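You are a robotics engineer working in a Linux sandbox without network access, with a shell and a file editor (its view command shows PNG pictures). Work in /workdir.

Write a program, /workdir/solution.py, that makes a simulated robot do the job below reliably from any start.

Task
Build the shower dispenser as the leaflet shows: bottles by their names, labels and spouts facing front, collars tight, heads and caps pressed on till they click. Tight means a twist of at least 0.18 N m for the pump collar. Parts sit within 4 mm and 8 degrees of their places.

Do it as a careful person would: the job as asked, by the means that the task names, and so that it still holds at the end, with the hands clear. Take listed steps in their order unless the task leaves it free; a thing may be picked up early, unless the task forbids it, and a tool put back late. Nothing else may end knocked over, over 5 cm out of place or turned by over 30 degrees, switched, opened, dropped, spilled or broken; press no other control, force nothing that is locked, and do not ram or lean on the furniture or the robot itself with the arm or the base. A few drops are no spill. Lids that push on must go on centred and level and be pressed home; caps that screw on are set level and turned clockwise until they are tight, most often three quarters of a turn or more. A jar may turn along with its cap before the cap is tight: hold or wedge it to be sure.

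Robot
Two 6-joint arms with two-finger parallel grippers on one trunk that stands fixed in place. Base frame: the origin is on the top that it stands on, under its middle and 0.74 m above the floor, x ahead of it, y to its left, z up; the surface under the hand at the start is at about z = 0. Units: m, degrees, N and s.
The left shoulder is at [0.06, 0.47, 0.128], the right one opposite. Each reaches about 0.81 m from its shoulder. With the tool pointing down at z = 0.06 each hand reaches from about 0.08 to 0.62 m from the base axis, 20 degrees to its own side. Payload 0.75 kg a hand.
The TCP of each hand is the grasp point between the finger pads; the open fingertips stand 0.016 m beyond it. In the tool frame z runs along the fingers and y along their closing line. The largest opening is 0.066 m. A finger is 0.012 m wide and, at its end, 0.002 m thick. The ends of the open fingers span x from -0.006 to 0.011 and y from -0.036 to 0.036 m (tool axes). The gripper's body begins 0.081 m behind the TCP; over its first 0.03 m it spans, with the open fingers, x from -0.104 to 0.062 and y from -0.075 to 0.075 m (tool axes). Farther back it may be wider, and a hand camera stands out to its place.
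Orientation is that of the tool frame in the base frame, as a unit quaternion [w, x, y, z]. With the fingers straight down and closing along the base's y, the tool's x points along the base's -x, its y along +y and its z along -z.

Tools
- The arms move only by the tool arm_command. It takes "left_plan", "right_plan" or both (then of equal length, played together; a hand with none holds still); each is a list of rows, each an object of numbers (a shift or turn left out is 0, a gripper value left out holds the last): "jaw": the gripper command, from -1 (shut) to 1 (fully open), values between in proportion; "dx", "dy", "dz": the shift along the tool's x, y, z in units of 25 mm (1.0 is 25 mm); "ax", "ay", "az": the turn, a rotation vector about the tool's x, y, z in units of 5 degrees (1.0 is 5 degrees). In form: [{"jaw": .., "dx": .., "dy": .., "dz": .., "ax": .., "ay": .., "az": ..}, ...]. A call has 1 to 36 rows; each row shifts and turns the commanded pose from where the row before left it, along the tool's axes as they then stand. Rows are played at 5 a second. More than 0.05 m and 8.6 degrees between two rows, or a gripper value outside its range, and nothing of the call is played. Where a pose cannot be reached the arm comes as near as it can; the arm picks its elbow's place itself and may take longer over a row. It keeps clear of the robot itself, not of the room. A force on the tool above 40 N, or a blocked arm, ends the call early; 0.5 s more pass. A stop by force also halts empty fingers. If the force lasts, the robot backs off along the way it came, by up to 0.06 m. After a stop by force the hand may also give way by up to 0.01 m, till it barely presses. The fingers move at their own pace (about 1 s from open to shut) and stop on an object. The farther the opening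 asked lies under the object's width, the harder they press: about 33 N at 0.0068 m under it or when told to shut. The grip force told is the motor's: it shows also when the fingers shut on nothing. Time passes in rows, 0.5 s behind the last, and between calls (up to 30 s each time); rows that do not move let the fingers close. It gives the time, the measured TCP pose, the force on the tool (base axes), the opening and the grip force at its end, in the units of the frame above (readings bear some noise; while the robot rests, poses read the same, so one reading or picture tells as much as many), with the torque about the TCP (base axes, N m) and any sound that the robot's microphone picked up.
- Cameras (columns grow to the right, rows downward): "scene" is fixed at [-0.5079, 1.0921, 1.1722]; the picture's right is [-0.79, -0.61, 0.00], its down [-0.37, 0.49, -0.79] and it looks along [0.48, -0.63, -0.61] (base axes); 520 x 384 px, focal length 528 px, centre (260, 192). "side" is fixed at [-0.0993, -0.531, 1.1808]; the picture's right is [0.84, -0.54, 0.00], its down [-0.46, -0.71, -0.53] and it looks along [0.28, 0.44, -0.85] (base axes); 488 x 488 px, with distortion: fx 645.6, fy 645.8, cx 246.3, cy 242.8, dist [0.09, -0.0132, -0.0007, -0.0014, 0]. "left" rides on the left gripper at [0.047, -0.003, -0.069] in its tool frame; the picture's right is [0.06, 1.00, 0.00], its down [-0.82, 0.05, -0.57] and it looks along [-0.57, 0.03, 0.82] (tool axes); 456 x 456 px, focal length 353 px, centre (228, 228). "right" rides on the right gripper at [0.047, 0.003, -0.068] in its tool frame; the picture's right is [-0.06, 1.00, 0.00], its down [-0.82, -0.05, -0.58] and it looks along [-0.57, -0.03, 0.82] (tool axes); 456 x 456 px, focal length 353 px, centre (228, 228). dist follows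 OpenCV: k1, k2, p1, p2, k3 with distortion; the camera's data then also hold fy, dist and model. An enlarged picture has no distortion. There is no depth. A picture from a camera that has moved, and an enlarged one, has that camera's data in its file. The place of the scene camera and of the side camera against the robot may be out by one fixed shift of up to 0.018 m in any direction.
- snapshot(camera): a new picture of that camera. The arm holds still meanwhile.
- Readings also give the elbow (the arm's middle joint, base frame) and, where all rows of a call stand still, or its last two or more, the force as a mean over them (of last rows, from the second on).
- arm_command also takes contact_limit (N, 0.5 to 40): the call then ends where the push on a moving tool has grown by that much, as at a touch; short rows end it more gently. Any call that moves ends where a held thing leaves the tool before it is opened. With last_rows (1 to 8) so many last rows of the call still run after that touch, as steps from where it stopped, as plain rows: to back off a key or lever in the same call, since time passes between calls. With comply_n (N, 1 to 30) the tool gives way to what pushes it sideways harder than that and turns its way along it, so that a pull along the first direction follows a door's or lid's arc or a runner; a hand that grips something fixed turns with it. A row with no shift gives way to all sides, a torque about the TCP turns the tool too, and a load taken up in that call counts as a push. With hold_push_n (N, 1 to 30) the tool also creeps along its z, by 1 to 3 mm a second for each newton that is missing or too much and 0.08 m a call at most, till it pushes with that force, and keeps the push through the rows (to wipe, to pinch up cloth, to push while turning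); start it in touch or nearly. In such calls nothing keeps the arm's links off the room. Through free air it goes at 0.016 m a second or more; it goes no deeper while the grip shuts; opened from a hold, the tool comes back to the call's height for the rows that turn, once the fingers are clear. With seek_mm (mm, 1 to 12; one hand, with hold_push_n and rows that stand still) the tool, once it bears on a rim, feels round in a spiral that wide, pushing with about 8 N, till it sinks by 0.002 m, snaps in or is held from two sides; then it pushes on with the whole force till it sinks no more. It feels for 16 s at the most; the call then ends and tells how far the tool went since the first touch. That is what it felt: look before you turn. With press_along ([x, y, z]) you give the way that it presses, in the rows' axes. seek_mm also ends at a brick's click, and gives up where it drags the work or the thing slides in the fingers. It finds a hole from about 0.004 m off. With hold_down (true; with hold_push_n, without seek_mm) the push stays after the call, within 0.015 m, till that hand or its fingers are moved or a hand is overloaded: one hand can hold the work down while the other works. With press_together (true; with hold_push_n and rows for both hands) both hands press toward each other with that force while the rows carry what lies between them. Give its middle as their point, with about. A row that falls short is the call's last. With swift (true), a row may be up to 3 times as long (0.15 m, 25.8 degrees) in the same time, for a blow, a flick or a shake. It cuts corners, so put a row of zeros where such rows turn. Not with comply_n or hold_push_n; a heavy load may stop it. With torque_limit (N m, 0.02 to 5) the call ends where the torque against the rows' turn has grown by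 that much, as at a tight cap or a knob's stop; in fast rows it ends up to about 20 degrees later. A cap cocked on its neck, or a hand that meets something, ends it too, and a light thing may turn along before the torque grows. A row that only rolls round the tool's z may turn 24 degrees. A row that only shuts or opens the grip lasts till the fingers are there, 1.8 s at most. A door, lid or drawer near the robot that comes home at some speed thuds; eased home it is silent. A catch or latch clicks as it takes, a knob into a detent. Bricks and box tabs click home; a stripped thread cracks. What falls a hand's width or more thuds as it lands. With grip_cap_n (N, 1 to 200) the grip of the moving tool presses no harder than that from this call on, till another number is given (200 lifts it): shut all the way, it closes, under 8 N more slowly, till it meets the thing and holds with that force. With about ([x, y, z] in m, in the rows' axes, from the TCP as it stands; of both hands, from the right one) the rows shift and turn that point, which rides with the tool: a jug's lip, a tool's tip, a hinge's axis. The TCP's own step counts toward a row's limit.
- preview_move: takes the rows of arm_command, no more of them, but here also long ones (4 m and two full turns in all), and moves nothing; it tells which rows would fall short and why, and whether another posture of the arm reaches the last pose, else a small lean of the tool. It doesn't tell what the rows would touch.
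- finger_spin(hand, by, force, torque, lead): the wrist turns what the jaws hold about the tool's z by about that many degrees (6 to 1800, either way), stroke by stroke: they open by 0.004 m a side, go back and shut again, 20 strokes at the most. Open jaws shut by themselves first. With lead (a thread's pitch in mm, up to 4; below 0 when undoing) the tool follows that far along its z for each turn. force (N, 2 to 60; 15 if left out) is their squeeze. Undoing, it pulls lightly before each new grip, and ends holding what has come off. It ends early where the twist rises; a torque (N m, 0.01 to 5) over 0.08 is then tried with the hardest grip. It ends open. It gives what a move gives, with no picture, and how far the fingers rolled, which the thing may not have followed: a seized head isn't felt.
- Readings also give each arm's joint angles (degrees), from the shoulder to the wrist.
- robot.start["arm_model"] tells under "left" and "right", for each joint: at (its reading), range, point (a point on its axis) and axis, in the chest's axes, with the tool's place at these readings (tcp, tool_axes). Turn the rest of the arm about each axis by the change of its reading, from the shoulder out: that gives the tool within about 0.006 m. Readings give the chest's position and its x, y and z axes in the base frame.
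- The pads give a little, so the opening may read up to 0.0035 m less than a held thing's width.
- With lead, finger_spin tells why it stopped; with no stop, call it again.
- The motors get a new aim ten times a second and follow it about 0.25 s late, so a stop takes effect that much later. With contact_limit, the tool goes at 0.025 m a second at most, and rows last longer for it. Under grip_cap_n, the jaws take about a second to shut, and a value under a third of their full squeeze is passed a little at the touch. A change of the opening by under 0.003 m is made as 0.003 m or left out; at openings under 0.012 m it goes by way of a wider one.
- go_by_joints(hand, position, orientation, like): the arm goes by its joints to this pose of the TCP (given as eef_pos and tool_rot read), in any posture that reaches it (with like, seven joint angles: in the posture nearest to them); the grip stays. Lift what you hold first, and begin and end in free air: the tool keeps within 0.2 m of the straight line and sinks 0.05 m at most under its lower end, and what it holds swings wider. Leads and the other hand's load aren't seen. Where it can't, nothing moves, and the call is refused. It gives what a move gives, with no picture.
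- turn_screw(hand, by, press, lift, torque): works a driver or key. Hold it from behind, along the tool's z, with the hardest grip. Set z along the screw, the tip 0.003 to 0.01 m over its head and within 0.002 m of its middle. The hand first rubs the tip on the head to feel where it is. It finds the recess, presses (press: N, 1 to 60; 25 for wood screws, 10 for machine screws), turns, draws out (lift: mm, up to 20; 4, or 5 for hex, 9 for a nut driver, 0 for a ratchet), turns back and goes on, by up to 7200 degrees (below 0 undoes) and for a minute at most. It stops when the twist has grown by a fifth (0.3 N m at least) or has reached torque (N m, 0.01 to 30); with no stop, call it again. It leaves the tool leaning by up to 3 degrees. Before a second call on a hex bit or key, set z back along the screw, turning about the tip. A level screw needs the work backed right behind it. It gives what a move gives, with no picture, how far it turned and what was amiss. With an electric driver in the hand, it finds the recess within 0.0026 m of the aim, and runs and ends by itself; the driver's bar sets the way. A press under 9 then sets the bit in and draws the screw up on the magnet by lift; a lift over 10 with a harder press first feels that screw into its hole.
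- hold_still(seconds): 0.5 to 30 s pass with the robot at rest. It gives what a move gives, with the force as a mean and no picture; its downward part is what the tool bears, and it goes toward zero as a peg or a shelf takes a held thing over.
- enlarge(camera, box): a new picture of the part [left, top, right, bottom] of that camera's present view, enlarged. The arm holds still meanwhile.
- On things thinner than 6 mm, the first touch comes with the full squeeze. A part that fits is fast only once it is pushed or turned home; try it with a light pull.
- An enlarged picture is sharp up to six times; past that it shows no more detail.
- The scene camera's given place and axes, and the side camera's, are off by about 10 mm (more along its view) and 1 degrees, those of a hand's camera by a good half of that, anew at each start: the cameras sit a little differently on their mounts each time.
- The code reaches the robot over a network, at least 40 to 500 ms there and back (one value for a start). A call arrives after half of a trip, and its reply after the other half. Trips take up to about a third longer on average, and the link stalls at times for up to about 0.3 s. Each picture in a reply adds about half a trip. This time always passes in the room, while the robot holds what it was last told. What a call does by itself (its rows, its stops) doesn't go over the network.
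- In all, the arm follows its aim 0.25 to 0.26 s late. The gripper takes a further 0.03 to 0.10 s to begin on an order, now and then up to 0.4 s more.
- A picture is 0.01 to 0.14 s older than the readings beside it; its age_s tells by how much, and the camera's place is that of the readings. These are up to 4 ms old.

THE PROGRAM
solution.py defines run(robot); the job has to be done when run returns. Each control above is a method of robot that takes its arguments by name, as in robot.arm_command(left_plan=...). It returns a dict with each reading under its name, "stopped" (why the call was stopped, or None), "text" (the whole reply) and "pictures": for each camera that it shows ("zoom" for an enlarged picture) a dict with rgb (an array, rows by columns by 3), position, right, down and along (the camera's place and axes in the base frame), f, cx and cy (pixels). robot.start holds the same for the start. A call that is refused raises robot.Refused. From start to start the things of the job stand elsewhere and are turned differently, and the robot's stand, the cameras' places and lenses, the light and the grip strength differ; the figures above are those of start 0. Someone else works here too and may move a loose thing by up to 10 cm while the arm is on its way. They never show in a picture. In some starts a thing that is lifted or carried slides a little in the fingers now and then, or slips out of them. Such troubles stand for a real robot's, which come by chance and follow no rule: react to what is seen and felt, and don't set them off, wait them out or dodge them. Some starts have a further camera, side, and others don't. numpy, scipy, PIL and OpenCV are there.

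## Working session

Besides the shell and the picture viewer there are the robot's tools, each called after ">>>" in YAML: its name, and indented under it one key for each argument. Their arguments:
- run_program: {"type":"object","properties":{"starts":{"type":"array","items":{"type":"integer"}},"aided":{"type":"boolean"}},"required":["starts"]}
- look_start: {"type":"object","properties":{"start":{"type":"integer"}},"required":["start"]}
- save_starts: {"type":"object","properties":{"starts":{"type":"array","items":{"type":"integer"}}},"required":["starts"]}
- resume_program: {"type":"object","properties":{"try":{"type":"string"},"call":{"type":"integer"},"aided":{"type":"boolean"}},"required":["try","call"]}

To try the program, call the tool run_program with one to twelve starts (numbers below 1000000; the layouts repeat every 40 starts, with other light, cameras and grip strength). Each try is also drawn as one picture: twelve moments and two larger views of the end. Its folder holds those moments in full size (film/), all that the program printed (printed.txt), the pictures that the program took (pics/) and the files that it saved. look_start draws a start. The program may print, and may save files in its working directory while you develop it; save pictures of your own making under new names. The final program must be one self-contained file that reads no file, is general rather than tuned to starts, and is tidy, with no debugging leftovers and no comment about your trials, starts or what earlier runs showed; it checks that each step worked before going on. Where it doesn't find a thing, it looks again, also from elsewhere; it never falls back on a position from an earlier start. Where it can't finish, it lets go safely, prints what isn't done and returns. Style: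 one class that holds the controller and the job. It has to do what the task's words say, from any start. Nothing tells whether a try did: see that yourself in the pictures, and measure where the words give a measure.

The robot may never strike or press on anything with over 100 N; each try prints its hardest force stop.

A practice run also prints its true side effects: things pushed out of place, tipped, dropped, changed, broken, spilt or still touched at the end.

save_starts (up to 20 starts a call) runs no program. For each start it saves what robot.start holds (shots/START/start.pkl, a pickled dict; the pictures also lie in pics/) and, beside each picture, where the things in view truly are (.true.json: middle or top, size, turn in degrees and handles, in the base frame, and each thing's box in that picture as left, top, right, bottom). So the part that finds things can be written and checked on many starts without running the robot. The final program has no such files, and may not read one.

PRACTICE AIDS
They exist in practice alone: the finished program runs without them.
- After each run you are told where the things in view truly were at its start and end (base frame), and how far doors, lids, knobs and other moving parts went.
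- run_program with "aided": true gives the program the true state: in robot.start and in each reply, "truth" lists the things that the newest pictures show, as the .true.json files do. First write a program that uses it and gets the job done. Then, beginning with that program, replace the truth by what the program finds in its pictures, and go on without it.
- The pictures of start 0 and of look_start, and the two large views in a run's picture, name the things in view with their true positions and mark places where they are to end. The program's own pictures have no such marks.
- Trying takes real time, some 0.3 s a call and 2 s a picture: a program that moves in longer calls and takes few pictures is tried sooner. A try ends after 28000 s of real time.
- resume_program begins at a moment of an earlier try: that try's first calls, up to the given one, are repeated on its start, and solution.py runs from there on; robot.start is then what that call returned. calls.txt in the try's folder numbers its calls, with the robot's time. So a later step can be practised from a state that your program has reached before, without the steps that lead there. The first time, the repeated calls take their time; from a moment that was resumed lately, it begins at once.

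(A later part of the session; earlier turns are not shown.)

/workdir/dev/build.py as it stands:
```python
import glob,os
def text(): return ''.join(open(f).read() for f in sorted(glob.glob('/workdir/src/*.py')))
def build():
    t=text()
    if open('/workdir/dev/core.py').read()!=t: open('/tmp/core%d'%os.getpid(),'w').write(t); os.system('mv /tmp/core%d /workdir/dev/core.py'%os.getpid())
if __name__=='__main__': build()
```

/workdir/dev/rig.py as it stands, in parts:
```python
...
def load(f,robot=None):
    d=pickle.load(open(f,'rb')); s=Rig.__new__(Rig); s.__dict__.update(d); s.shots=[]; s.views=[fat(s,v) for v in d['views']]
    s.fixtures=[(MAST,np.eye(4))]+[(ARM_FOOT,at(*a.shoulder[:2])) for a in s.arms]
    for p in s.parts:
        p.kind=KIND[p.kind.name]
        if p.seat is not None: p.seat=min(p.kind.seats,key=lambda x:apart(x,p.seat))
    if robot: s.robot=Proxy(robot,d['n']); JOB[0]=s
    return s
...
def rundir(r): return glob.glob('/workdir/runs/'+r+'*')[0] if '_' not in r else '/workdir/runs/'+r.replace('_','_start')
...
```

```bash
cd /workdir && sed -n 303,374p src/40_job.py; cat dev/lg.sh dev/lr.sh; ls dev runs | head -150 | tr '\n' ' '
```

```text
        raise RuntimeError("the base is not to be seen")

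    def check_grip(self, arm, view):
        """See how the held part sits in the fingers; it may have slid or swung."""
        part, tool = arm.held, self.tool(arm)
        form, spread = part.kind.form, (0.001, 0.001, 0.001, 1, 1, 1)
        swung = [tool @ at(*PADS) @ turn(1, angle) @ at(*-PADS) @ part.in_hand for angle in range(-24, 25, 4)]
        if part.kind is PUMP_HEAD:
            swung += [tool @ part.in_hand @ turn(2, yaw) for yaw in range(-30, 31, 3)]
        still, *slid = [best_fit(view, form, [], start, spread) for start in
                        [tool @ part.in_hand] + slide(view, form, swung, tool[:3, [0, 2]].T, 0.012)[:4]]
        still.quality += 0.1
        part.in_hand = inverse(tool) @ max([still, *slid], key=lambda found: found.quality).pose

    # -- handling

    def allows(self, hold):
        """Whether the robot, which keeps clear of itself, would go to a hold."""
        self.make_room(hold.arm)
        way = np.linspace(hold.arm.command, hold.q, 9)
        preview = self.robot.preview_move(**{hold.arm.name + "_plan": [row(*step) for step in zip(way, way[1:])]})
        return "last pose" not in preview["text"]

    def best_pair(self, starts, ends, limit):
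        """The cheapest pair of holds that the robot allows, if it costs less than limit."""
        for cost, *pair in pairs(starts, ends):
            if cost >= limit:
                break
            for hold in pair:
                if hold.allowed is None:
                    hold.allowed = self.allows(hold)
            if all(hold.allowed for hold in pair):
                return cost, pair
        return np.inf, None

    def plan(self, part, goal):
        """A hold to take a part by, how it is turned when set down, and where: at goal or on the way."""
        kind, others = part.kind, self.obstacles(part)
        here = holds(self.arms, kind, part.pose, kind.entry + 0.03, others)
        there = holds(self.arms, kind, goal, kind.lift, others)
        for sort, hold in here.items():
            hold.cost += 0.3 * part.tried.count(sort)
        (least, chosen), place, detour = self.best_pair(here, there, np.inf), goal, 2 if kind.clicks else 5
        if least > detour + 1:
            stations = free_spots(self.arms, kind, others)[:40]
            if kind is SOAP_PUMP:
                stations = [self.base @ seat for seat in kind.seats if self.in_seat(seat) is None]
            for station in stations:
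                between = holds(self.arms, kind, station, kind.entry + 0.03, others)
                cost, pair = self.best_pair(here, between, least - detour)
                cost += detour + self.best_pair(between, there, least - detour - cost)[0] if pair else 0
                if cost < least:
                    least, chosen, place = cost, pair, station
                if least < detour + 1.5:
                    break
        if chosen is None:
            raise RuntimeError(f"no arm can bring the {kind.name} to its place")
        part.tried.append(chosen[0].sort)
        return chosen[0], turn(2, chosen[1].heading - chosen[0].heading), place

    def still_there(self, view, part, slack):
        """Whether a view shows a part about where it is thought to be; its pose is brought up to date."""
        others, before = self.obstacles(part), part.pose
        found = examine(view, part.kind, before, others, slack)
        doubtful = found.sure < 0.45 or abs(overhang(view, part.kind, found.pose, others)) > 0.005
        part.lost = doubtful and not (part.vouched and found.quality > 0.5)
        if not part.lost:
            part.pose = found.pose
        return not part.lost and apart(part.pose, before) < 0.008

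    def take(self, part, hold):
        """Grip a part and lift it. Tells whether it was still where the hold was planned for."""
#!/bin/bash
# lg.sh RUN : notable lines
for d in /workdir/runs/$1_start${2:-*}; do echo "== $(basename $d)"; grep -E "TROUBLE|OVERHANG|VERDICT|SEARCH|found|BLOCKED|SLID|RELAY|STOP|SHORT|HEARD|FAILED|DONE|CRASH|Error|real" $d/log.txt | grep -vE "HEARD snap|STOP.*(torque|twist)" | cut -c1-${W:-140} | head -${N:-14}; done
#!/bin/bash
# lr.sh RUN_S a b : log lines in a range of calls
awk -F'[# ]' -v a=$2 -v b=$3 '$2>=a && $2<=b' /workdir/runs/${1/_/_start}/log.txt | tr -s ' ' | cut -c1-${W:-130}
dev: S13.pkl __pycache__ a1.py a2.py a3.py a4.py a5.py aid.py b1.py b2.py b3.py b4.py b5.py b6.py bottles.pkl build.py c1.py c10.py c11.py c12.py c13.py c14.py c15.py c2.py c3.py c4.py c5.py c6.py c7.py c8.py c9.py cal.pkl carry.py ck collect.py core.py d1.py d2.py d3.py d4.py d5.py d6.py e1.py e10.py e11.py e12.py e13.py e14.py e15.py e16.py e2.py e20.py e3.py e4.py e5.py e6.py e7.py e8.py e9.py f1.py f2.py f3.py f4.py k1.py k2.py k3.py lg.sh lib0.py lq.py lr.sh m.py m1.py m2.py mf.py mont.py off.py p1.py pf.py post.pkl recal.py rig.py s1.py sv.py t1.py t2.py t3.py t4.py top.py tr.py tray8.pkl tray8b.pkl truth.py vis0.py x.py x1.py  runs: 002_start1 004_start1 005_start1 006_start8 007_start8 007_start9 008_start1 008_start16 008_start2 008_start23 008_start30 008_start7 009_start1 010_start1 011_start1 012_start0 012_start10 012_start11 012_start12 012_start13 012_start14 012_start15 012_start3 012_start4 012_start5 012_start6 012_start9 013_start1 014_start0 015_start0 016_start0 016_start1 016_start3 016_start4 017_start0 018_start0 019_start0 020_start0 021_start0 022_start0 023_start0 024_start0 025_start0 026_start0 027_start0 028_start0 029_start0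 029_start5 030_start0 030_start5 031_start5 032_start0 
```

View /workdir/start0/pics/000_scene.png

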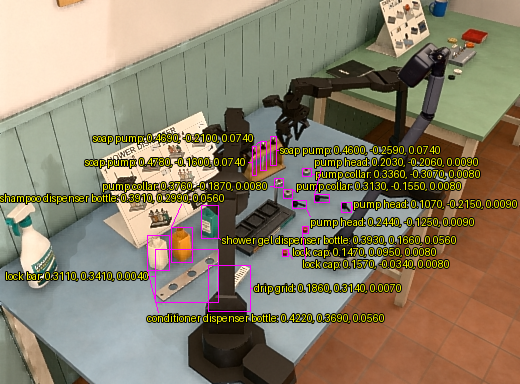

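```bash
cd /workdir && for s in 0 2 4; do echo == $s; grep -E "stroke|tighten|TROUBLE" runs/034_start$s/log.txt | tr -s ' ' | cut -c1-170 | head -20; done; cat dev/lq.py dev/t2.py
```

```text
== 0
#541 tighten refit [ 0.3 0.2 0.9 0.4 -0.1 0. ] q0.88 n33 
#548 stroke -153:0.07 -81:0.05 -9:0.05 63:0.01 135:0.04 w0.0314 False
#555 tighten refit [ 0.9 -0.3 0. 0.3 0.2 -0. ] q0.86 n32 
#563 stroke -153:0.04 -81:0.06 -9:0.04 63:0.01 135:0.02 w0.0307 False
#570 tighten refit [-0.1 0.1 -0.2 0.2 0.1 0. ] q0.81 n32 
#577 stroke -153:0.07 -81:0.04 -9:0.04 63:0.05 135:0.05 w0.0317 False
#584 tighten refit [-0.3 0.1 -0.1 0. 0.2 -0. ] q0.94 n31 
#595 stroke -153:0.06 -81:0.01 -9:0.05 63:0.05 71:-0.00 72:0.02 74:0.19 75:0.36 w0.0304 True
#662 tighten refit [-0.1 0.3 0.7 -0.1 0.1 0. ] q0.84 n30 
#671 stroke -153:0.06 -81:0.07 -9:0.04 63:0.07 134:0.04 w0.0314 False
#678 tighten refit [ 0.4 -0.2 0. 0. 0.5 0. ] q0.83 n30 
#688 stroke -153:0.07 -81:0.04 -9:0.03 63:0.05 135:0.09 w0.0307 False
#695 tighten refit [ 0.5 0. -0.2 0.3 0.2 0. ] q0.78 n31 
#702 stroke -153:0.01 -81:0.02 -9:0.03 63:0.04 135:0.04 w0.0317 False
#709 tighten refit [-0.2 -0. 0.5 0.2 0.1 -0. ] q0.84 n31 
#719 stroke -153:0.03 -81:0.08 -9:0.05 63:0.08 75:-0.02 77:0.02 78:0.34 w0.0304 True
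#773 tighten refit [ 0.4 1. 0.3 -0.1 -0.2 0. ] q0.94 n35 
#781 stroke -153:0.06 -81:0.01 -9:0.07 62:0.02 134:0.02 w0.0307 False
#788 tighten refit [ 0.3 -0.5 0.3 -0.2 -0.3 -0. ] q0.97 n35 
#795 stroke -153:0.07 -81:0.07 -10:0.06 63:0.09 135:0.04 w0.0314 False
== 2
#652 tighten refit [0.4 1. 0.9 0.2 0.2 0. ] q0.88 n29 
#660 stroke -154:0.03 -81:0.03 -9:0.06 63:0.11 135:0.01 w0.0308 False
#667 tighten refit [-0.3 0.1 0.1 0.4 0. -0. ] q0.89 n27 
#675 stroke -153:0.03 -82:0.02 -9:0.04 63:0.06 135:0.07 w0.0316 False
#682 tighten refit [-0.2 0.1 -0.1 0.2 0. 0. ] q0.94 n25 
#690 stroke -154:0.07 -82:0.06 -10:0.05 63:0.02 135:0.07 w0.0308 False
#697 tighten refit [ 0.3 0.3 -0.2 0.1 0.1 0. ] q0.96 n24 
#717 stroke -153:0.05 -81:0.04 -9:0.06 62:0.11 134:0.23 136:0.23 139:-0.02 140:0.02 143:-0.00 145:0.02 147:0.03 149:0.03 151:0.07 153:0.02 155:0.02 156:-0.00 158:0.03 w0.
#724 tighten refit [-4.9 1.8 2.4 -0.2 -0.4 0. ] q0.40 n29 
#724 TROUBLE the collar is not on its neck
#730 tighten refit [-4.8 4.3 4.1 -0.4 -0.6 0. ] q0.32 n36 
#730 TROUBLE the collar is not on its neck
#736 tighten refit [-1.8 -0.2 0.1 -0.1 -0.1 -0. ] q0.30 n34 
#736 TROUBLE the collar is not on its neck
#742 tighten refit [-3.3 0.4 0. -0.1 -0.4 0. ] q0.36 n34 
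#742 TROUBLE the collar is not on its neck
#748 tighten refit [-3.3 0.6 0.6 -0.1 -0.4 0. ] q0.32 n34 
#748 TROUBLE the collar is not on its neck
== 4
#647 tighten refit [ 0.9 -0.5 -0.2 0.3 0.1 -0. ] q0.97 n34 
#654 stroke -154:0.01 -82:0.06 -10:0.05 62:-0.00 134:0.03 w0.0316 False
#661 tighten refit [-0.9 0.6 0.2 0.1 0.2 0. ] q1.00 n35 
#668 stroke -154:0.05 -82:0.02 -10:0.05 63:0.04 135:0.07 w0.0316 False
#675 tighten refit [-0.1 0. 0.1 0.3 0.3 -0. ] q1.00 n35 
#683 stroke -154:0.08 -81:0.05 -9:0.08 63:0.06 135:0.06 w0.0308 False
#690 tighten refit [-0.4 0.1 -0.3 0. 0.2 0. ] q0.99 n33 
#701 stroke -153:0.04 -81:0.07 -10:0.04 62:0.17 64:0.26 65:0.35 w0.0313 True
#756 tighten refit [ 1.1 0. 0.4 0.4 0.1 -0. ] q0.95 n33 
#763 stroke -153:0.05 -81:0.06 -9:0.05 63:0.03 135:0.01 w0.0308 False
#770 tighten refit [-0.8 -0.4 -0.7 0.1 0.2 0. ] q0.91 n34 
#779 stroke -153:0.06 -81:0.03 -9:0.04 63:0.02 135:0.04 w0.0313 False
#786 tighten refit [-0.2 -0. 0.3 0.4 0.4 -0. ] q0.81 n34 
#794 stroke -153:0.03 -81:0.05 -9:0.02 63:0.05 134:0.04 w0.0316 False
#801 tighten refit [-0.2 0.2 -0. 0.2 0.5 -0. ] q0.99 n33 
#814 stroke -153:0.05 -81:0.07 -9:0.01 63:0.07 71:-0.03 71:0.11 73:0.28 74:0.41 w0.0305 True
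#865 tighten refit [-0.1 -0.7 0.2 0.3 0.2 -0. ] q0.94 n36 
#872 stroke -153:0.03 -81:0.08 -9:0.07 62:0.09 135:0.07 w0.0313 False
#879 tighten refit [ 0.2 -0.1 -0.2 0.4 0. -0. ] q0.90 n34 
#886 stroke -153:0.08 -81:0.06 -9:0.07 63:0.04 135:0.05 w0.0316 False
"""lq.py RUN arm a b : motion log"""
from rig import *
for l in pickle.load(open(rundir(sys.argv[1])+'/log.pkl','rb')):
    if int(sys.argv[3])<=l['call']<=int(sys.argv[4]): a=l[{'l':'left','r':'right'}[sys.argv[2]]]; print(l['call'],'T',(a['T']*1e3).round(1),'q',a['q'].round().astype(int),'c-q',(a['c']-a['q']).round(1),'w',a['w'],'F',a['F'][:3])
"""t2.py RUN name a b : held part, estimate against truth"""
from rig import *
run=rundir(sys.argv[1]); j=load(run+'/end.ck'); D=pickle.load(open(run+'/shots.pkl','rb'))
for d in D:
    if int(sys.argv[3])<=d['n']<=int(sys.argv[4]):
        T=[t for t in d['truth'] if sys.argv[2] in t['name']]; k=TRUE[T[0]['name']]
        m=[r for f,r in d.get('marks',[]) if np.allclose(f.bounds,k.form.bounds,atol=.0012)]
        if m:
            v=fat(j,d); P=v.pose@m[-1]; c=apply(P,k.form.bounds.mean(0)); t=min(T,key=lambda t:norm(c-t['centre']))
            print(d['n'],'true',t['centre'],t['yaw'],'tilt',t['tilt'],'| est-true',((c-t['centre'])*1e3).round(1),'yaw %.1f'%(bearing(P[:,0])-90),'axis',(P[:2,2]*57.3).round(1))
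```

```bash
cd /workdir && for s in 0 1 2 3 4 5 6 7 8 9 10 11; do echo == $s; awk '/INSTALL/{on=($0~/bottle/)} on' runs/034_start$s/log.txt | grep -E "plan|lower" | tr -s ' ' | sed -e 's/\[ /[/g' | awk '/plan/{printf "\n%s %s %s %s %s:", $1,$3,$4,$5,($0~/RELAY/?"RELAY":"")} /lower/{printf " %s", ($0~/BLOCKED/?"B":"ok")}'; echo; done | grep -v '^$' | tr '\n' ';' | sed 's/==/\n==/g'
```

```text
== 0;#104 left 180 10 : ok;#141 left 180 0 : ok;#179 left 180 0 : ok;
== 1;#111 right 0 30 : ok;#148 left 180 30 : ok;#186 left 180 10 : B ok;
== 2;#107 left 180 10 : B ok;#154 left 180 0 : ok;#191 left 180 0 : ok;#239 left 0 -20 : B B B ok;
== 3;#103 left 0 -30 :;#127 left 0 -20 : B B B B B B ok;#219 left 0 -20 : B B B B B B ok;#331 left 180 30 : ok;#366 left 180 10 : ok;#401 left 180 0 : ok;
== 4;#102 left 180 0 : ok;#141 left 180 0 : B ok;#190 left 180 0 : ok;
== 5;#108 left 180 20 : ok;#144 left 0 0 : ok;#182 left 180 0 : ok;
== 6;#109 left 0 0 RELAY: ok;#142 right 0 0 : ok;#180 left 180 20 : ok;#217 left 180 10 : ok;
== 7;#107 right 180 10 : ok;#150 left 0 -20 : ok;#189 left 180 10 : ok;
== 8;#102 left 180 20 : ok;#138 left 180 0 : ok;#176 left 180 0 : ok;
== 9;#107 left 0 -20 : B B B B B B ok;#200 left 0 -20 : ok;#238 left 180 10 : ok;#275 left 180 0 : ok;
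== 10;#108 left 180 40 : ok;#146 left 180 20 : B B B B ok;#218 left 180 10 : ok;
== 11;#122 right 0 0 : ok;#161 left 180 10 : ok;#202 left 180 0 : ok;
```

```bash
cd /workdir/dev && ./lr.sh 034_9 107 200 | head -60; python3 t2.py 034_9 "gel" 107 240
```

```text
#107 plan left 0 -20 0.60 [ -36 27 83 -18 55 -132] 
#110 still_there examine [-2. -1.9 -0.7 0.1 0.2 -4. ] q0.66 n140 c0.97
#112 still_there examine [-0.4 -0.1 0.3 -0.1 0.4 -0.6] q0.63 n130 c0.97
#120 grip [ 0. 0.2 -0.3 0.1 -0.1 -0.2] q0.66 w0.0448 
#124 grip [-1.4 0.5 1.4 0.3 -0.6 0.4] q0.44 w0.0448 
#124 sight_dispenser fit [ 0.1 -0.2 -0.3 -0.1 -0. -0.1] q0.89 n198 
#127 grip [-0.3 -0.1 0.3 0.7 -0. 0.3] q0.37 w0.0448 
#133 lower [-0.7 -0.9 27.3] -> [-0.6 -1.1 25.1 -0.8 -0.3 -0.1] BLOCKED
#135 grip [-1.6 -0.9 11.8 0.1 6.6 -0.7] q0.59 w0.0448 SLID
#145 lower [-0. 0.4 11.5] -> [ 0.2 -0.3 10.4 -0.7 -0. 0.3] BLOCKED
#147 grip [ 1.5 -0.4 1.6 0.1 7.7 0.4] q0.61 w0.0448 SLID
#158 lower [-0.6 0.1 15.7] -> [-0.8 -0.1 7.2 -0.3 -0.1 -0.1] BLOCKED
#160 grip [ 0.1 -0.6 -0.4 0.1 -0. 0. ] q0.65 w0.0448 
#165 lower [-0.5 0.2 17.5] -> [-0.4 -0.3 21.5 -0.5 -0.3 -0.1] BLOCKED
#167 grip [ 0. 0.2 -0.5 -0. -0.1 0. ] q0.65 w0.0448 
#173 lower [ 0.9 0.7 29.3] -> [ 0.3 -0.6 20. -0.6 -0.2 -0.3] BLOCKED
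#175 grip [ 0. 0.2 0.1 0.1 -0.2 -0.2] q0.65 w0.0448 
#184 lower [-0.5 -0.4 14.8] -> [ 0.9 0.4 11. -0.3 -0.1 -0. ] BLOCKED
#184 TROUBLE the shower gel bottle does not go into its seat
#188 grip [ 3.6 0.5 -2. 1.1 17.8 -0.7] q0.66 w0.0451 SLID
#194 lower [0.1 0.1 8.3] -> [ 0.8 -0.5 0. -0.2 -0.1 0.2] 
#200 plan left 0 -20 0.77 [-57 -8 132 3 75 16] 
110 true [0.455, 0.11, 0.056] -81.0 tilt 0 | est-true [-3.1  1.7 -0.8] yaw -80.7 axis [ 0.2 -0.1]
112 true [0.455, 0.11, 0.056] -81.0 tilt 0 | est-true [-3.1  1.7 -0.5] yaw -81.3 axis [ 0.6 -0.1]
120 true [0.455, 0.11, 0.056] -81.0 tilt 0 | est-true [-3.9  1.6 -0.2] yaw -81.1 axis [ 0.7 -0.1]
124 true [0.302, -0.073, 0.175] -90.0 tilt 2 | est-true [-3.5  6.  23.5] yaw -90.2 axis [-0.1 -1. ]
127 true [0.301, -0.077, 0.089] -90.0 tilt 3 | est-true [-3.9  5.7 22.5] yaw -90.4 axis [-0.9  0.7]
135 true [0.301, -0.076, 0.088] -89.0 tilt 6 | est-true [-3.4  1.8  3.3] yaw -89.6 axis [0.2 6.6]
147 true [0.302, -0.074, 0.09] -89.0 tilt 6 | est-true [-3.2  2.1  0.1] yaw -90.0 axis [0.4 6.5]
160 true [0.3, -0.068, 0.09] -90.0 tilt 1 | est-true [-1.7  1.   0.4] yaw -90.4 axis [ 0.3 -1. ]
167 true [0.296, -0.07, 0.093] -90.0 tilt 1 | est-true [-1.8  1.9  0.7] yaw -90.4 axis [ 0.4 -0.9]
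175 true [0.3, -0.07, 0.092] -90.0 tilt 1 | est-true [-2.2  1.4  0.7] yaw -90.0 axis [ 0.1 -0.7]
188 true [0.182, 0.326, 0.08] 106.0 tilt 20 | est-true [-2.5  1.  -0.4] yaw -253.8 axis [  6.5 -18.2]
203 true [0.183, 0.319, 0.056] 105.0 tilt 0 | est-true [-2.4  1.7 -1.2] yaw -255.1 axis [-0.2  0. ]
205 true [0.183, 0.319, 0.056] 105.0 tilt 0 | est-true [-2.6  1.7 -1. ] yaw -255.1 axis [-0.2 -0. ]
210 true [0.184, 0.319, 0.056] 105.0 tilt 0 | est-true [-3.5  2.3 -1.5] yaw -254.8 axis [ 1.1 -0.8]
215 true [0.299, -0.07, 0.2] -90.0 tilt 1 | est-true [-1.4  2.1  0.5] yaw -90.4 axis [-0.8  0.3]
218 true [0.299, -0.073, 0.106] -91.0 tilt 2 | est-true [-2.1  1.   0.4] yaw -90.5 axis [0. 0.]
236 true [0.3, -0.073, 0.078] -90.0 tilt 0 | est-true [-2.4  1.8  0.8] yaw -90.0 axis [-0.8  0.5]
```

```bash
cd /workdir/dev && cat c1.py carry.py sv.py; python3 - <<'E'
from rig import *
D=pickle.load(open(rundir('034_9')+'/shots.pkl','rb'))
print([ (t['name']) for t in D[-1]['truth']]); print(D[-1]['truth'][0])
E
```

```text
from carry import *
def one(d0):
    R=[]
    for c in carries(d0):
        v=c.views[0]; k=c.kind; g=apply(v.old,(0,0,k.tip)); P=at(*g,bearing(v.old[:,0]))@at(z=-k.tip); h=inverse(v.tool)@P; mid=k.form.bounds.mean(0); off=None
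        for v in c.views:
            f=in_fingers(v,k,v.tool,h,None if off is not None else [(RACK,at(*P[:2,3],P[2,3]-.011)) if k is SOAP_PUMP else (MAST,ORIGIN)]); h=inverse(v.tool)@f.pose; e=(apply(f.pose,mid)-v.true['centre'])*1e3; eo=(apply(v.old,mid)-v.true['centre'])*1e3
            if off is None: off=(apply(P,mid)-v.true['centre'])*1e3
            R.append((k.name.split()[-1],v.tag,c.plan,f.quality,f.count,e-off,eo-off,tilt(f.pose),tilt(v.old),v.true['tilt']))
    return R
if __name__=='__main__':
    R=each(one,sys.argv[1:]); pickle.dump(R,open('/tmp/R.pkl','wb'))
    for n in sorted({r[0] for r in R}):
        S=[r for r in R if r[0]==n]; print(n,len(S),'q',np.percentile([r[3] for r in S],[0,2,10,50]).round(2),'n',np.percentile([r[4] for r in S],[0,10,50]),'tilt err new/old',np.percentile([abs(r[7]-r[9]) for r in S],[50,90,97]).round(1),np.percentile([abs(r[8]-r[9]) for r in S],[50,90,97]).round(1))
    for r in R:
        if abs(r[7]-r[9])>2.5 or norm(r[5])>4 or r[3]<.45: print(*r[:3],'q%.2f n%d'%r[3:5],r[5].round(1),'tilt %.1f old %.1f true %d'%r[7:])
"""offline replay of carries: carries(run dir) -> [(kind, [views with .first mark])]"""
from rig import *
import re
def carries(d0):
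    j=load(d0+'/end.ck'); D={d['n']:d for d in pickle.load(open(d0+'/shots.pkl','rb'))}; out=[]; kind=None
    for l in open(d0+'/log.txt'):
        w=l.split()
        if len(w)<2: continue
        if w[1]=='INSTALL': kind=KIND[' '.join(w[2:-2])]
        if w[1]=='plan': out.append(Record(kind=kind,plan=' '.join(w[2:5]),views=[]))
        if w[1]=='grip':
            d=D[int(w[0][1:])]; v=fat(j,d); v.old=v.pose@[r for f,r in d['marks'] if np.allclose(f.bounds,kind.form.bounds,atol=.0015)][-1]
            v.tool=tool_pose(v.arm,v.q); v.tag=d0.split('/')[-1].replace('start','')+'#%d'%d['n']
            T=[t for t in v.truth or [] if TRUE.get(t['name']) is kind]
            v.true=min(T,key=lambda t:norm(apply(v.old,kind.form.bounds.mean(0))-t['centre'])) if T else None
            out[-1].views.append(v)
    return [c for c in out if c.views and all(v.true for v in c.views)]
def each(fn,runs):
    from multiprocessing import Pool
    with Pool(os.cpu_count()) as p: return sum(p.map(fn,sorted(sum([glob.glob('/workdir/runs/%s_start*'%r) for r in runs],[]))),[])
"""sv.py RUN(e.g. 030_4) cols size call|a-b|-N ... : marked shots by call number"""
from rig import *
run=rundir(sys.argv[1]); j=load(run+'/end.ck'); D=pickle.load(open(run+'/shots.pkl','rb')); ims=[]; S=[]
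for a in sys.argv[4:]:
    if a[0]=='-': S+=D[int(a):]
    else: r=[int(x) for x in a.split('-')]; S+=[d for d in D if r[0]<=d['n']<=r[-1]]
for d in S:
    v=fat(j,d); z=int(sys.argv[3])/v.rgb.shape[0]; im=draw(v,None,None,z,gamma=.8)
    for k,(form,rel) in enumerate(d.get('marks',[])):
        if not os.environ.get('RAW'): draw(v,form,v.pose@rel,z,im,[(0,255,0),(255,0,255),(0,255,255)][k%3])
    cv2.putText(im,'#%d'%d['n'],(4,14),0,.5,(0,0,255),1); ims.append(im)
sheet(ims,int(sys.argv[2]))
['lock bar', 'drip grid', 'shampoo dispenser bottle', 'soap pump', 'conditioner dispenser bottle', 'soap pump', 'shower gel dispenser bottle', 'soap pump', 'pump collar', 'pump head', 'pump collar', 'pump head', 'pump collar', 'pump head', 'lock cap', 'lock cap']
{'name': 'lock bar', 'centre': [0.294, 0.004, 0.115], 'size': [0.248, 0.04, 0.008], 'yaw': 92.0, 'tilt': 0, 'foot_top_z': [0.111, 0.119]}
```

```bash
cd /workdir/dev && grep -h VERDICT ../runs/034_start*/log.txt | cut -c1-120; ./lr.sh 034_3 127 200 | head -24; python3 t2.py 034_3 "gel" 127 200
```

```text
#1012 VERDICT 16 seen, worst 2.2 mm 2 deg; OK
#993 VERDICT 16 seen, worst 2.3 mm 1 deg; OK
#1053 VERDICT 16 seen, worst 1.3 mm 2 deg; OK
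#296 VERDICT 16 seen, worst 295.0 mm 133 deg; BAD(11) pump 181mm 0deg, pump 217mm 0deg, pump 257mm 0deg
#749 VERDICT 16 seen, worst 308.3 mm 36 deg; BAD(5) pump head 196mm 36deg, pump collar 193mm 0deg, pump head 231mm 21deg
#1237 VERDICT 16 seen, worst 2.8 mm 14 deg; BAD(1) pump head 3mm 14deg
#963 VERDICT 16 seen, worst 254.5 mm 93 deg; BAD(3) pump head 181mm 93deg, pump head 204mm 83deg, pump head 254mm 2deg
#1101 VERDICT 16 seen, worst 2.2 mm 1 deg; OK
#1144 VERDICT 16 seen, worst 2.7 mm 2 deg; OK
#1069 VERDICT 16 seen, worst 1.5 mm 3 deg; OK
#952 VERDICT 16 seen, worst 376.5 mm 123 deg; BAD(3) pump head 244mm 123deg, pump head 262mm 10deg, pump head 376mm 60de
#1214 VERDICT 16 seen, worst 2.7 mm 10 deg; BAD(1) pump head 3mm 10deg
#127 plan left 0 -20 1.07 [ -43 15 103 -7 42 -165] 
#130 still_there examine [ 0.4 -1.1 0.4 -0.1 -0.1 2.6] q0.64 n130 c0.98
#132 still_there examine [ 0.1 -0.1 -0.3 0.1 -0. 0.4] q0.66 n128 c0.98
#137 grip [ 0.6 -0.2 -0.5 -0.2 0.8 -0.3] q0.62 w0.0451 
#141 grip [-0.4 0. 1.6 -0.5 0.9 -0.1] q0.55 w0.0448 
#141 sight_dispenser fit [ 0.4 0.2 -0.1 -0.1 0. -0. ] q0.86 n217 
#144 grip [-0.3 0.5 0.6 -0.3 0.3 -0.1] q0.61 w0.0448 
#154 lower [ 1.4 -2.6 19.8] -> [-0.7 -2.4 8.1 -1.1 -0.2 -0.3] BLOCKED
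#156 grip [ 0.6 -0. -0.5 -0.1 -4.2 -0.3] q0.60 w0.0451 SLID
#166 lower [ 0.9 -0.5 20.1] -> [-0.7 -2.6 8.9 -0.6 -0.2 0. ] BLOCKED
#168 grip [ 0.2 -0.4 -2.5 -0.4 -3.8 -0.1] q0.65 w0.0451 SLID
#176 lower [-0.1 0.3 18.7] -> [-1.6 -2.7 10.8 -0.8 -0. -0.3] BLOCKED
#178 grip [ 0.6 0.2 0.4 -0.6 1.1 0.2] q0.56 w0.0451 
#188 lower [ 0.1 0. 17.7] -> [-0.1 -3.1 10.7 -1. -0. 0.5] BLOCKED
#190 grip [-1.1 -0.3 -1.1 0. -8.5 -0.3] q0.71 w0.0451 SLID
#197 lower [-0.2 0.4 18.5] -> [ 1.5 -2.9 12.6 -1. -0.5 -0.3] BLOCKED
#199 grip [0.1 0.2 0.8 0.8 0.5 0. ] q0.58 w0.0451 
130 true [0.396, 0.131, 0.056] -53.0 tilt 0 | est-true [-5.4  0.8  0.4] yaw -53.7 axis [-0.  -0.2]
132 true [0.396, 0.131, 0.056] -53.0 tilt 0 | est-true [-5.3  0.5  0.1] yaw -53.3 axis [-0.1 -0.3]
137 true [0.396, 0.131, 0.056] -53.0 tilt 0 | est-true [-5.1  0.1  0.7] yaw -53.6 axis [-0.4  0.4]
141 true [0.3, -0.071, 0.203] -90.0 tilt 1 | est-true [-5.   0.6 -1.1] yaw -89.7 axis [0.4 0.7]
144 true [0.3, -0.072, 0.104] -90.0 tilt 2 | est-true [-6.2  0.4 -0.9] yaw -89.9 axis [0.4 0.2]
156 true [0.3, -0.069, 0.105] -90.0 tilt 6 | est-true [-6.1 -0.7 -1. ] yaw -89.7 axis [ 0.4 -4.3]
168 true [0.3, -0.069, 0.104] -90.0 tilt 4 | est-true [-5.3  0.   0.3] yaw -90.2 axis [ 0.4 -4.1]
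178 true [0.302, -0.072, 0.104] -90.0 tilt 2 | est-true [-6.2 -0.6  1.1] yaw -90.5 axis [0.6 1.1]
190 true [0.299, -0.07, 0.101] -89.0 tilt 6 | est-true [-5.8  1.8  1.5] yaw -89.5 axis [ 0.4 -8.8]
199 true [0.302, -0.07, 0.104] -90.0 tilt 2 | est-true [-6.3  0.5  0.5] yaw -89.5 axis [-0.5  0.7]
```

```bash
cd /workdir/dev && python3 sv.py 034_3 3 456 140-150
```

```text
(no output)
```

View /workdir/view/a.png

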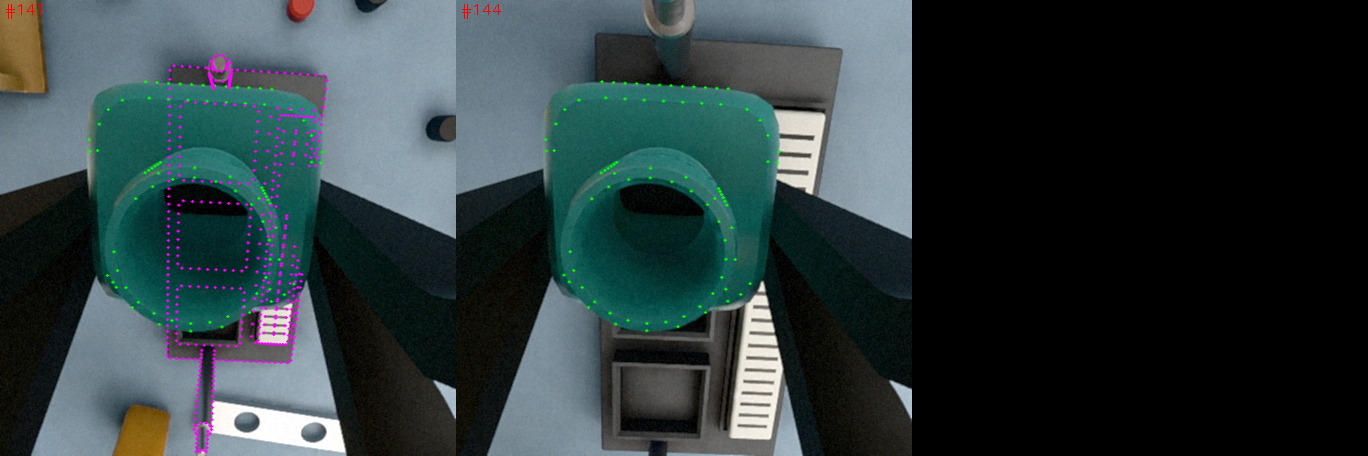

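```bash
cd /workdir/dev && python3 lq.py 034_3 l 143 168; ./lr.sh 034_10 146 218 | grep -E "lower|grip|sight"; ./lr.sh 034_2 239 320 | grep -E "lower|grip|sight"
```

```text
143 T [294.  -64.2 123.2] q [ -63   37   57   -9   69 -153] c-q [-0.1 -0.6  0.8 -0.2 -0.5  0.4] w 0.0448 F [1.6, -1.6, 2.3]
145 T [295.2 -63.7 119.7] q [ -63   37   57   -8   68 -153] c-q [-0.1 -2.5  0.6 -0.1 -0.2  0.3] w 0.0448 F [6.0, -11.3, 0.1]
146 T [294.3 -62.1 114.9] q [ -63   37   59   -8   67 -153] c-q [-0.1 -2.3 -0.1 -0.1  0.1  0.1] w 0.0448 F [6.3, -13.6, -0.4]
147 T [294.9 -63.6 119.4] q [ -63   37   58   -8   68 -153] c-q [-0.1 -0.1 -0.3 -0.   0.1 -0. ] w 0.0448 F [-0.7, -0.6, 0.4]
148 T [294.8 -62.2 116.9] q [ -63   37   58   -8   68 -153] c-q [-0.1  0.  -0.1 -0.1  0.1  0.1] w 0.0448 F [-2.2, 3.3, 0.8]
149 T [296.5 -65.8 118.3] q [ -63   37   57   -8   68 -153] c-q [-0.1 -0.4  0.5 -0.2 -0.   0.4] w 0.0448 F [1.6, -3.4, 2.2]
150 T [294.3 -62.  109.1] q [ -63   37   59   -9   67 -153] c-q [-0.1 -2.6  0.5 -0.  -0.4  0.1] w 0.0448 F [6.5, -12.1, -0.7]
151 T [295.  -62.1 108.3] q [ -63   37   59   -8   66 -153] c-q [-0.1 -2.3  0.3 -0.1 -0.   0. ] w 0.0448 F [5.8, -9.7, -0.2]
152 T [294.9 -61.9 108.2] q [ -63   37   59   -8   66 -153] c-q [-0.1 -0.1  0.6 -0.2 -0.4  0.5] w 0.0448 F [-5.9, 9.1, -0.4]
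153 T [295.  -63.9 107.4] q [ -63   37   60   -9   66 -153] c-q [-0.1 -0.1  0.8  0.  -0.2  0.2] w 0.0451 F [1.5, -2.8, 7.1]
154 T [294.4 -65.6 106.5] q [ -63   37   60   -9   64 -152] c-q [-0.1  0.2  0.6  0.3  0.5 -0.1] w 0.0451 F [5.5, -11.2, 12.0]
155 T [294.1 -62.6 123.4] q [ -63   37   57   -9   69 -153] c-q [-0.1 -2.3 -0.2  0.1  0.1  0.2] w 0.0451 F [5.1, -11.0, 0.5]
157 T [295.  -60.8 115.7] q [ -63   34   64  -11   61 -150] c-q [-0.  -2.3  0.   0.   0.  -0.1] w 0.0451 F [0.9, -3.0, -4.1]
158 T [295.3 -61.4 114.8] q [ -63   34   65  -11   60 -151] c-q [-0.2 -2.2 -0.1  0.   0.2  0.1] w 0.0451 F [2.1, -4.8, -2.9]
159 T [295.5 -62.4 117.9] q [ -63   34   64  -11   61 -150] c-q [-0.2 -0.2 -0.2  0.   0.   0. ] w 0.0451 F [0.2, -0.6, 0.5]
160 T [295.3 -61.3 113.9] q [ -63   34   65  -11   60 -150] c-q [-0.2 -0.2  0.  -0.   0.   0. ] w 0.0451 F [-2.8, 4.6, -1.0]
161 T [296.  -62.5 117.4] q [ -63   34   64  -11   61 -150] c-q [-0.3 -0.2 -0.2 -0.  -0.1 -0. ] w 0.0451 F [-2.7, 4.2, -0.2]
162 T [295.7 -61.7 112.2] q [ -63   34   65  -11   60 -150] c-q [-0.3 -0.2  0.2 -0.1 -0.1 -0. ] w 0.0451 F [2.1, -1.9, 1.7]
163 T [295.2 -61.1 108.1] q [ -63   34   65  -11   60 -150] c-q [-0.3 -0.2  0.1 -0.  -0.1  0.1] w 0.0451 F [-1.6, 1.9, 1.8]
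164 T [295.4 -62.7 107.1] q [ -63   34   66  -11   59 -150] c-q [-0.3 -0.2  0.3 -0.   0.1 -0.1] w 0.0451 F [3.7, -4.4, 7.3]
165 T [295.3 -63.  107.1] q [ -63   34   66  -11   59 -150] c-q [-0.3 -0.1  0.7  0.  -0.3  0.2] w 0.0451 F [2.2, -0.3, 6.4]
166 T [294.4 -64.6 106.2] q [ -63   34   66  -11   58 -150] c-q [-0.1  0.1  0.8 -0.  -0.1  0.2] w 0.0451 F [1.8, -4.7, 6.5]
167 T [294.6 -61.8 120.8] q [ -63   34   63  -11   62 -151] c-q [-0.1 -2.4 -0.3 -0.1  0.1 -0.1] w 0.0451 F [1.2, -3.6, -3.6]
#156 grip [ 0.1 0.2 0.4 -0.1 0.2 -0.1] q0.75 w0.0451 
#160 grip [-0.1 -0.4 -0.2 -0.1 0.1 -0.3] q0.74 w0.0451 
#162 sight_dispenser fit [ 0.1 -1. -0.3 0.1 -0. -0.2] q0.86 n175 
#165 grip [ 0.1 -0.4 0.1 -0.2 0. -0.1] q0.85 w0.0451 
#171 lower [-0.5 0.2 17.4] -> [ 0.5 -0.1 11.3 -0.3 -0.1 0.1] BLOCKED
#173 grip [-0. 0.3 -0.3 0. 0. -0. ] q0.83 w0.0451 
#179 lower [ 0.4 0.2 17.6] -> [ 0.2 -0.3 11. -0.3 -0.1 0.1] BLOCKED
#181 grip [ 0. -0.1 -0. 0.1 0.6 0. ] q0.82 w0.0451 
#188 lower [-0.1 0.3 19. ] -> [ 0.9 -0.4 11.9 -0.3 0.1 0.3] BLOCKED
#190 grip [ 0.3 -0. 0.2 0. 0.1 0. ] q0.83 w0.0451 
#196 lower [ 0.2 0.3 18. ] -> [ 0.4 0.5 10.6 -0.2 -0.1 0. ] BLOCKED
#198 grip [-0.2 0.2 0. 0. 0.1 0.1] q0.81 w0.0451 
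#211 lower [-0.7 0.3 16.1] -> [ 1. -1. 0.2 -0.7 -0.1 0.2] 
#216 sight_dispenser fit [ 0. 0.3 -0.1 0.1 0.2 0.2] q0.80 n281 
#249 grip [ 0.3 -0.2 0.5 0. 0.3 0. ] q0.50 w0.0448 
#253 grip [-1.9 0.3 6.6 0. 3.4 0.3] q0.54 w0.0448 SLID
#253 sight_dispenser fit [-0.7 0.1 0.3 0.1 0.1 -0.1] q0.73 n249 
#256 grip [ 0.2 -0.3 -0.6 -0.3 -0.4 0. ] q0.49 w0.0448 
#263 lower [ 0. -0.2 18.5] -> [ 0.3 -2.8 9.9 -1. -0.2 0.2] BLOCKED
#265 grip [ 0.3 0.1 -0.5 0.2 -0.4 0.3] q0.48 w0.0448 
#273 lower [ 0.2 0.3 18.6] -> [ 1.3 -0.5 10.7 -0.4 -0.3 0.3] BLOCKED
#275 grip [-0.1 0.2 -0. 0.2 -0.3 -0.1] q0.47 w0.0448 
#283 lower [-0.5 0.1 18. ] -> [-0.4 -2.6 9.4 -1. -0.4 -0.4] BLOCKED
#285 grip [-1.2 -0.3 -1.2 0.3 -7.7 -0. ] q0.48 w0.0448 SLID
#296 lower [ 0.4 -0. 18.1] -> [ 1.4 -0.8 1.3 -0.8 -0.6 0.1] 
#301 sight_dispenser fit [ 0.5 -0.7 0.2 0.2 0.2 -0.1] q0.69 n438 
#314 grip [-0.3 -0.1 0.1 0.2 -0.1 0.2] q0.93 w0.0394 
#318 grip [ 0.2 -0.3 0.2 0.2 -0. 0. ] q0.89 w0.0394 
#320 sight_dispenser fit [-0.1 0.7 -0.2 -0. -0. 0.1] q0.53 n174 
#320 sight_dispenser refit [-0.1 0.7 -0.2 -0.1 0. 0. ] q0.50 n174 
```

```bash
cd /workdir/dev && cat > q1.py <<'E'
"""q1.py RUN: statistics of settle errors (start of lower)"""
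from rig import *
import re
R=[]
for d in sorted(glob.glob('/workdir/runs/%s_start*'%sys.argv[1])):
    L={l['call']:l for l in pickle.load(open(d+'/log.pkl','rb'))}
    for l in open(d+'/log.txt'):
        w=l.split()
        if len(w)>1 and w[1]=='INSTALL': kind=w[-3]
        if len(w)>1 and w[1]=='lower':
            a,b=[np.array(x.split(),float) for x in re.findall(r'\[(.*?)\]',l)]; n=int(w[0][1:]); arm=min(('left','right'),key=lambda k:abs(L[n][k]['T'][1]))
            R.append((norm(a[:2]),norm(b[:2]),kind,d.split('/')[-1],n,L[n][arm]['q'].round()))
print(len(R),np.percentile([r[0] for r in R],[50,75,90,97]),np.percentile([r[1] for r in R],[50,75,90,97]))
for r in sorted(R,key=lambda r:-r[0])[:14]: print('%.1f %.1f'%r[:2],*r[2:])
E
python3 q1.py 034; python3 - <<'E'
from rig import *
for l in pickle.load(open(rundir('034_3')+'/log.pkl','rb')):
    if 142<=l['call']<=153: a=l['left']; print(l['call'],'q',a['q'].round(2),'c',a['c'].round(2),'b',a['b'].round(2))
E
```

```text
245 [0.3606 0.5385 0.839  1.1271] [0.8485 1.3928 2.0337 2.6782]
3.2 2.3 bottle 034_start3 262 [ -64.   40.   54.   -7.   72. -154.]
3.0 2.5 bottle 034_start3 154 [ -63.   37.   60.   -9.   64. -152.]
1.5 0.8 head 034_start3 1184 [66. 28. 61. -7. 81. 32.]
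1.4 0.4 pump 034_start7 457 [61. 18. 79. -1. 73. 16.]
1.4 0.3 collar 034_start4 745 [72. 39. 49. -1. 73.  0.]
1.1 1.3 bottle 034_start9 133 [ -62.   35.   59.  -14.   66. -149.]
1.1 0.7 bottle 034_start9 173 [ -64.   51.   26.   -7.   96. -154.]
1.1 0.8 collar 034_start10 607 [ 63.  35.  54.   1.  83. -11.]
1.1 0.8 head 034_start0 888 [-55.  12.  82.  -0.  85. -89.]
1.1 0.6 bottle 034_start10 139 [-63.  38.  67. -24.  42.  41.]
1.1 1.8 collar 034_start0 651 [64. 32. 61.  0. 70.  8.]
1.1 1.1 collar 034_start3 914 [ 63.  28.  66.   0.  75. -16.]
1.1 1.8 pump 034_start4 428 [69. 22. 77.  1. 61. -3.]
1.0 2.0 head 034_start3 1140 [-63.  15.  80.   7.  74. -33.]
142 q [ -63.32   40.75   29.68   -8.16   91.01 -155.95] c [ -63.56   40.67   29.5    -8.28   90.99 -156.01] b [-0.18 -0.01  0.34  0.06 -0.21  0.13]
143 q [ -63.48   36.81   56.6    -8.71   68.88 -153.5 ] c [ -63.58   36.23   57.37   -8.95   68.42 -153.11] b [-0.17  0.18  0.39 -0.09 -0.13 -0.  ]
145 q [ -63.44   36.77   57.33   -8.48   68.07 -153.23] c [ -63.59   34.26   57.94   -8.56   67.85 -152.92] b [-0.07 -0.11  0.72 -0.18 -0.31  0.27]
146 q [ -63.46   36.53   58.64   -8.49   67.16 -152.94] c [ -63.59   34.28   58.55   -8.55   67.28 -152.8 ] b [-0.07 -0.16  0.71 -0.13 -0.19  0.3 ]
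147 q [ -63.47   36.56   57.8    -8.47   67.62 -152.88] c [ -63.58   36.43   57.54   -8.52   67.71 -152.91] b [-0.06  0.01  0.21 -0.1   0.08  0.19]
148 q [ -63.43   36.56   58.21   -8.45   67.55 -153.14] c [ -63.56   36.58   58.15   -8.5    67.66 -153.06] b [-0.04  0.16  0.31 -0.08  0.03  0.04]
149 q [ -63.47   37.16   56.98   -8.34   67.7  -153.43] c [ -63.57   36.73   57.44   -8.5    67.65 -153.03] b [-0.06  0.31  0.11 -0.08  0.03  0.07]
150 q [ -63.43   37.16   58.55   -8.58   67.23 -152.86] c [ -63.56   34.55   59.08   -8.61   66.86 -152.73] b [-0.04  0.04  0.78 -0.16 -0.08  0.3 ]
151 q [ -63.42   36.91   59.23   -8.49   66.37 -152.69] c [ -63.56   34.62   59.53   -8.63   66.35 -152.65] b [-0.04  0.04  0.78 -0.16 -0.08  0.3 ]
152 q [ -63.44   36.83   59.37   -8.43   66.28 -153.04] c [ -63.56   36.69   59.96   -8.66   65.84 -152.58] b [-0.04  0.04  0.78 -0.16 -0.08  0.3 ]
153 q [ -63.45   36.89   59.54   -8.7    65.53 -152.66] c [ -63.56   36.77   60.38   -8.69   65.33 -152.51] b [-0.04  0.04  0.78 -0.16 -0.08  0.3 ]
```

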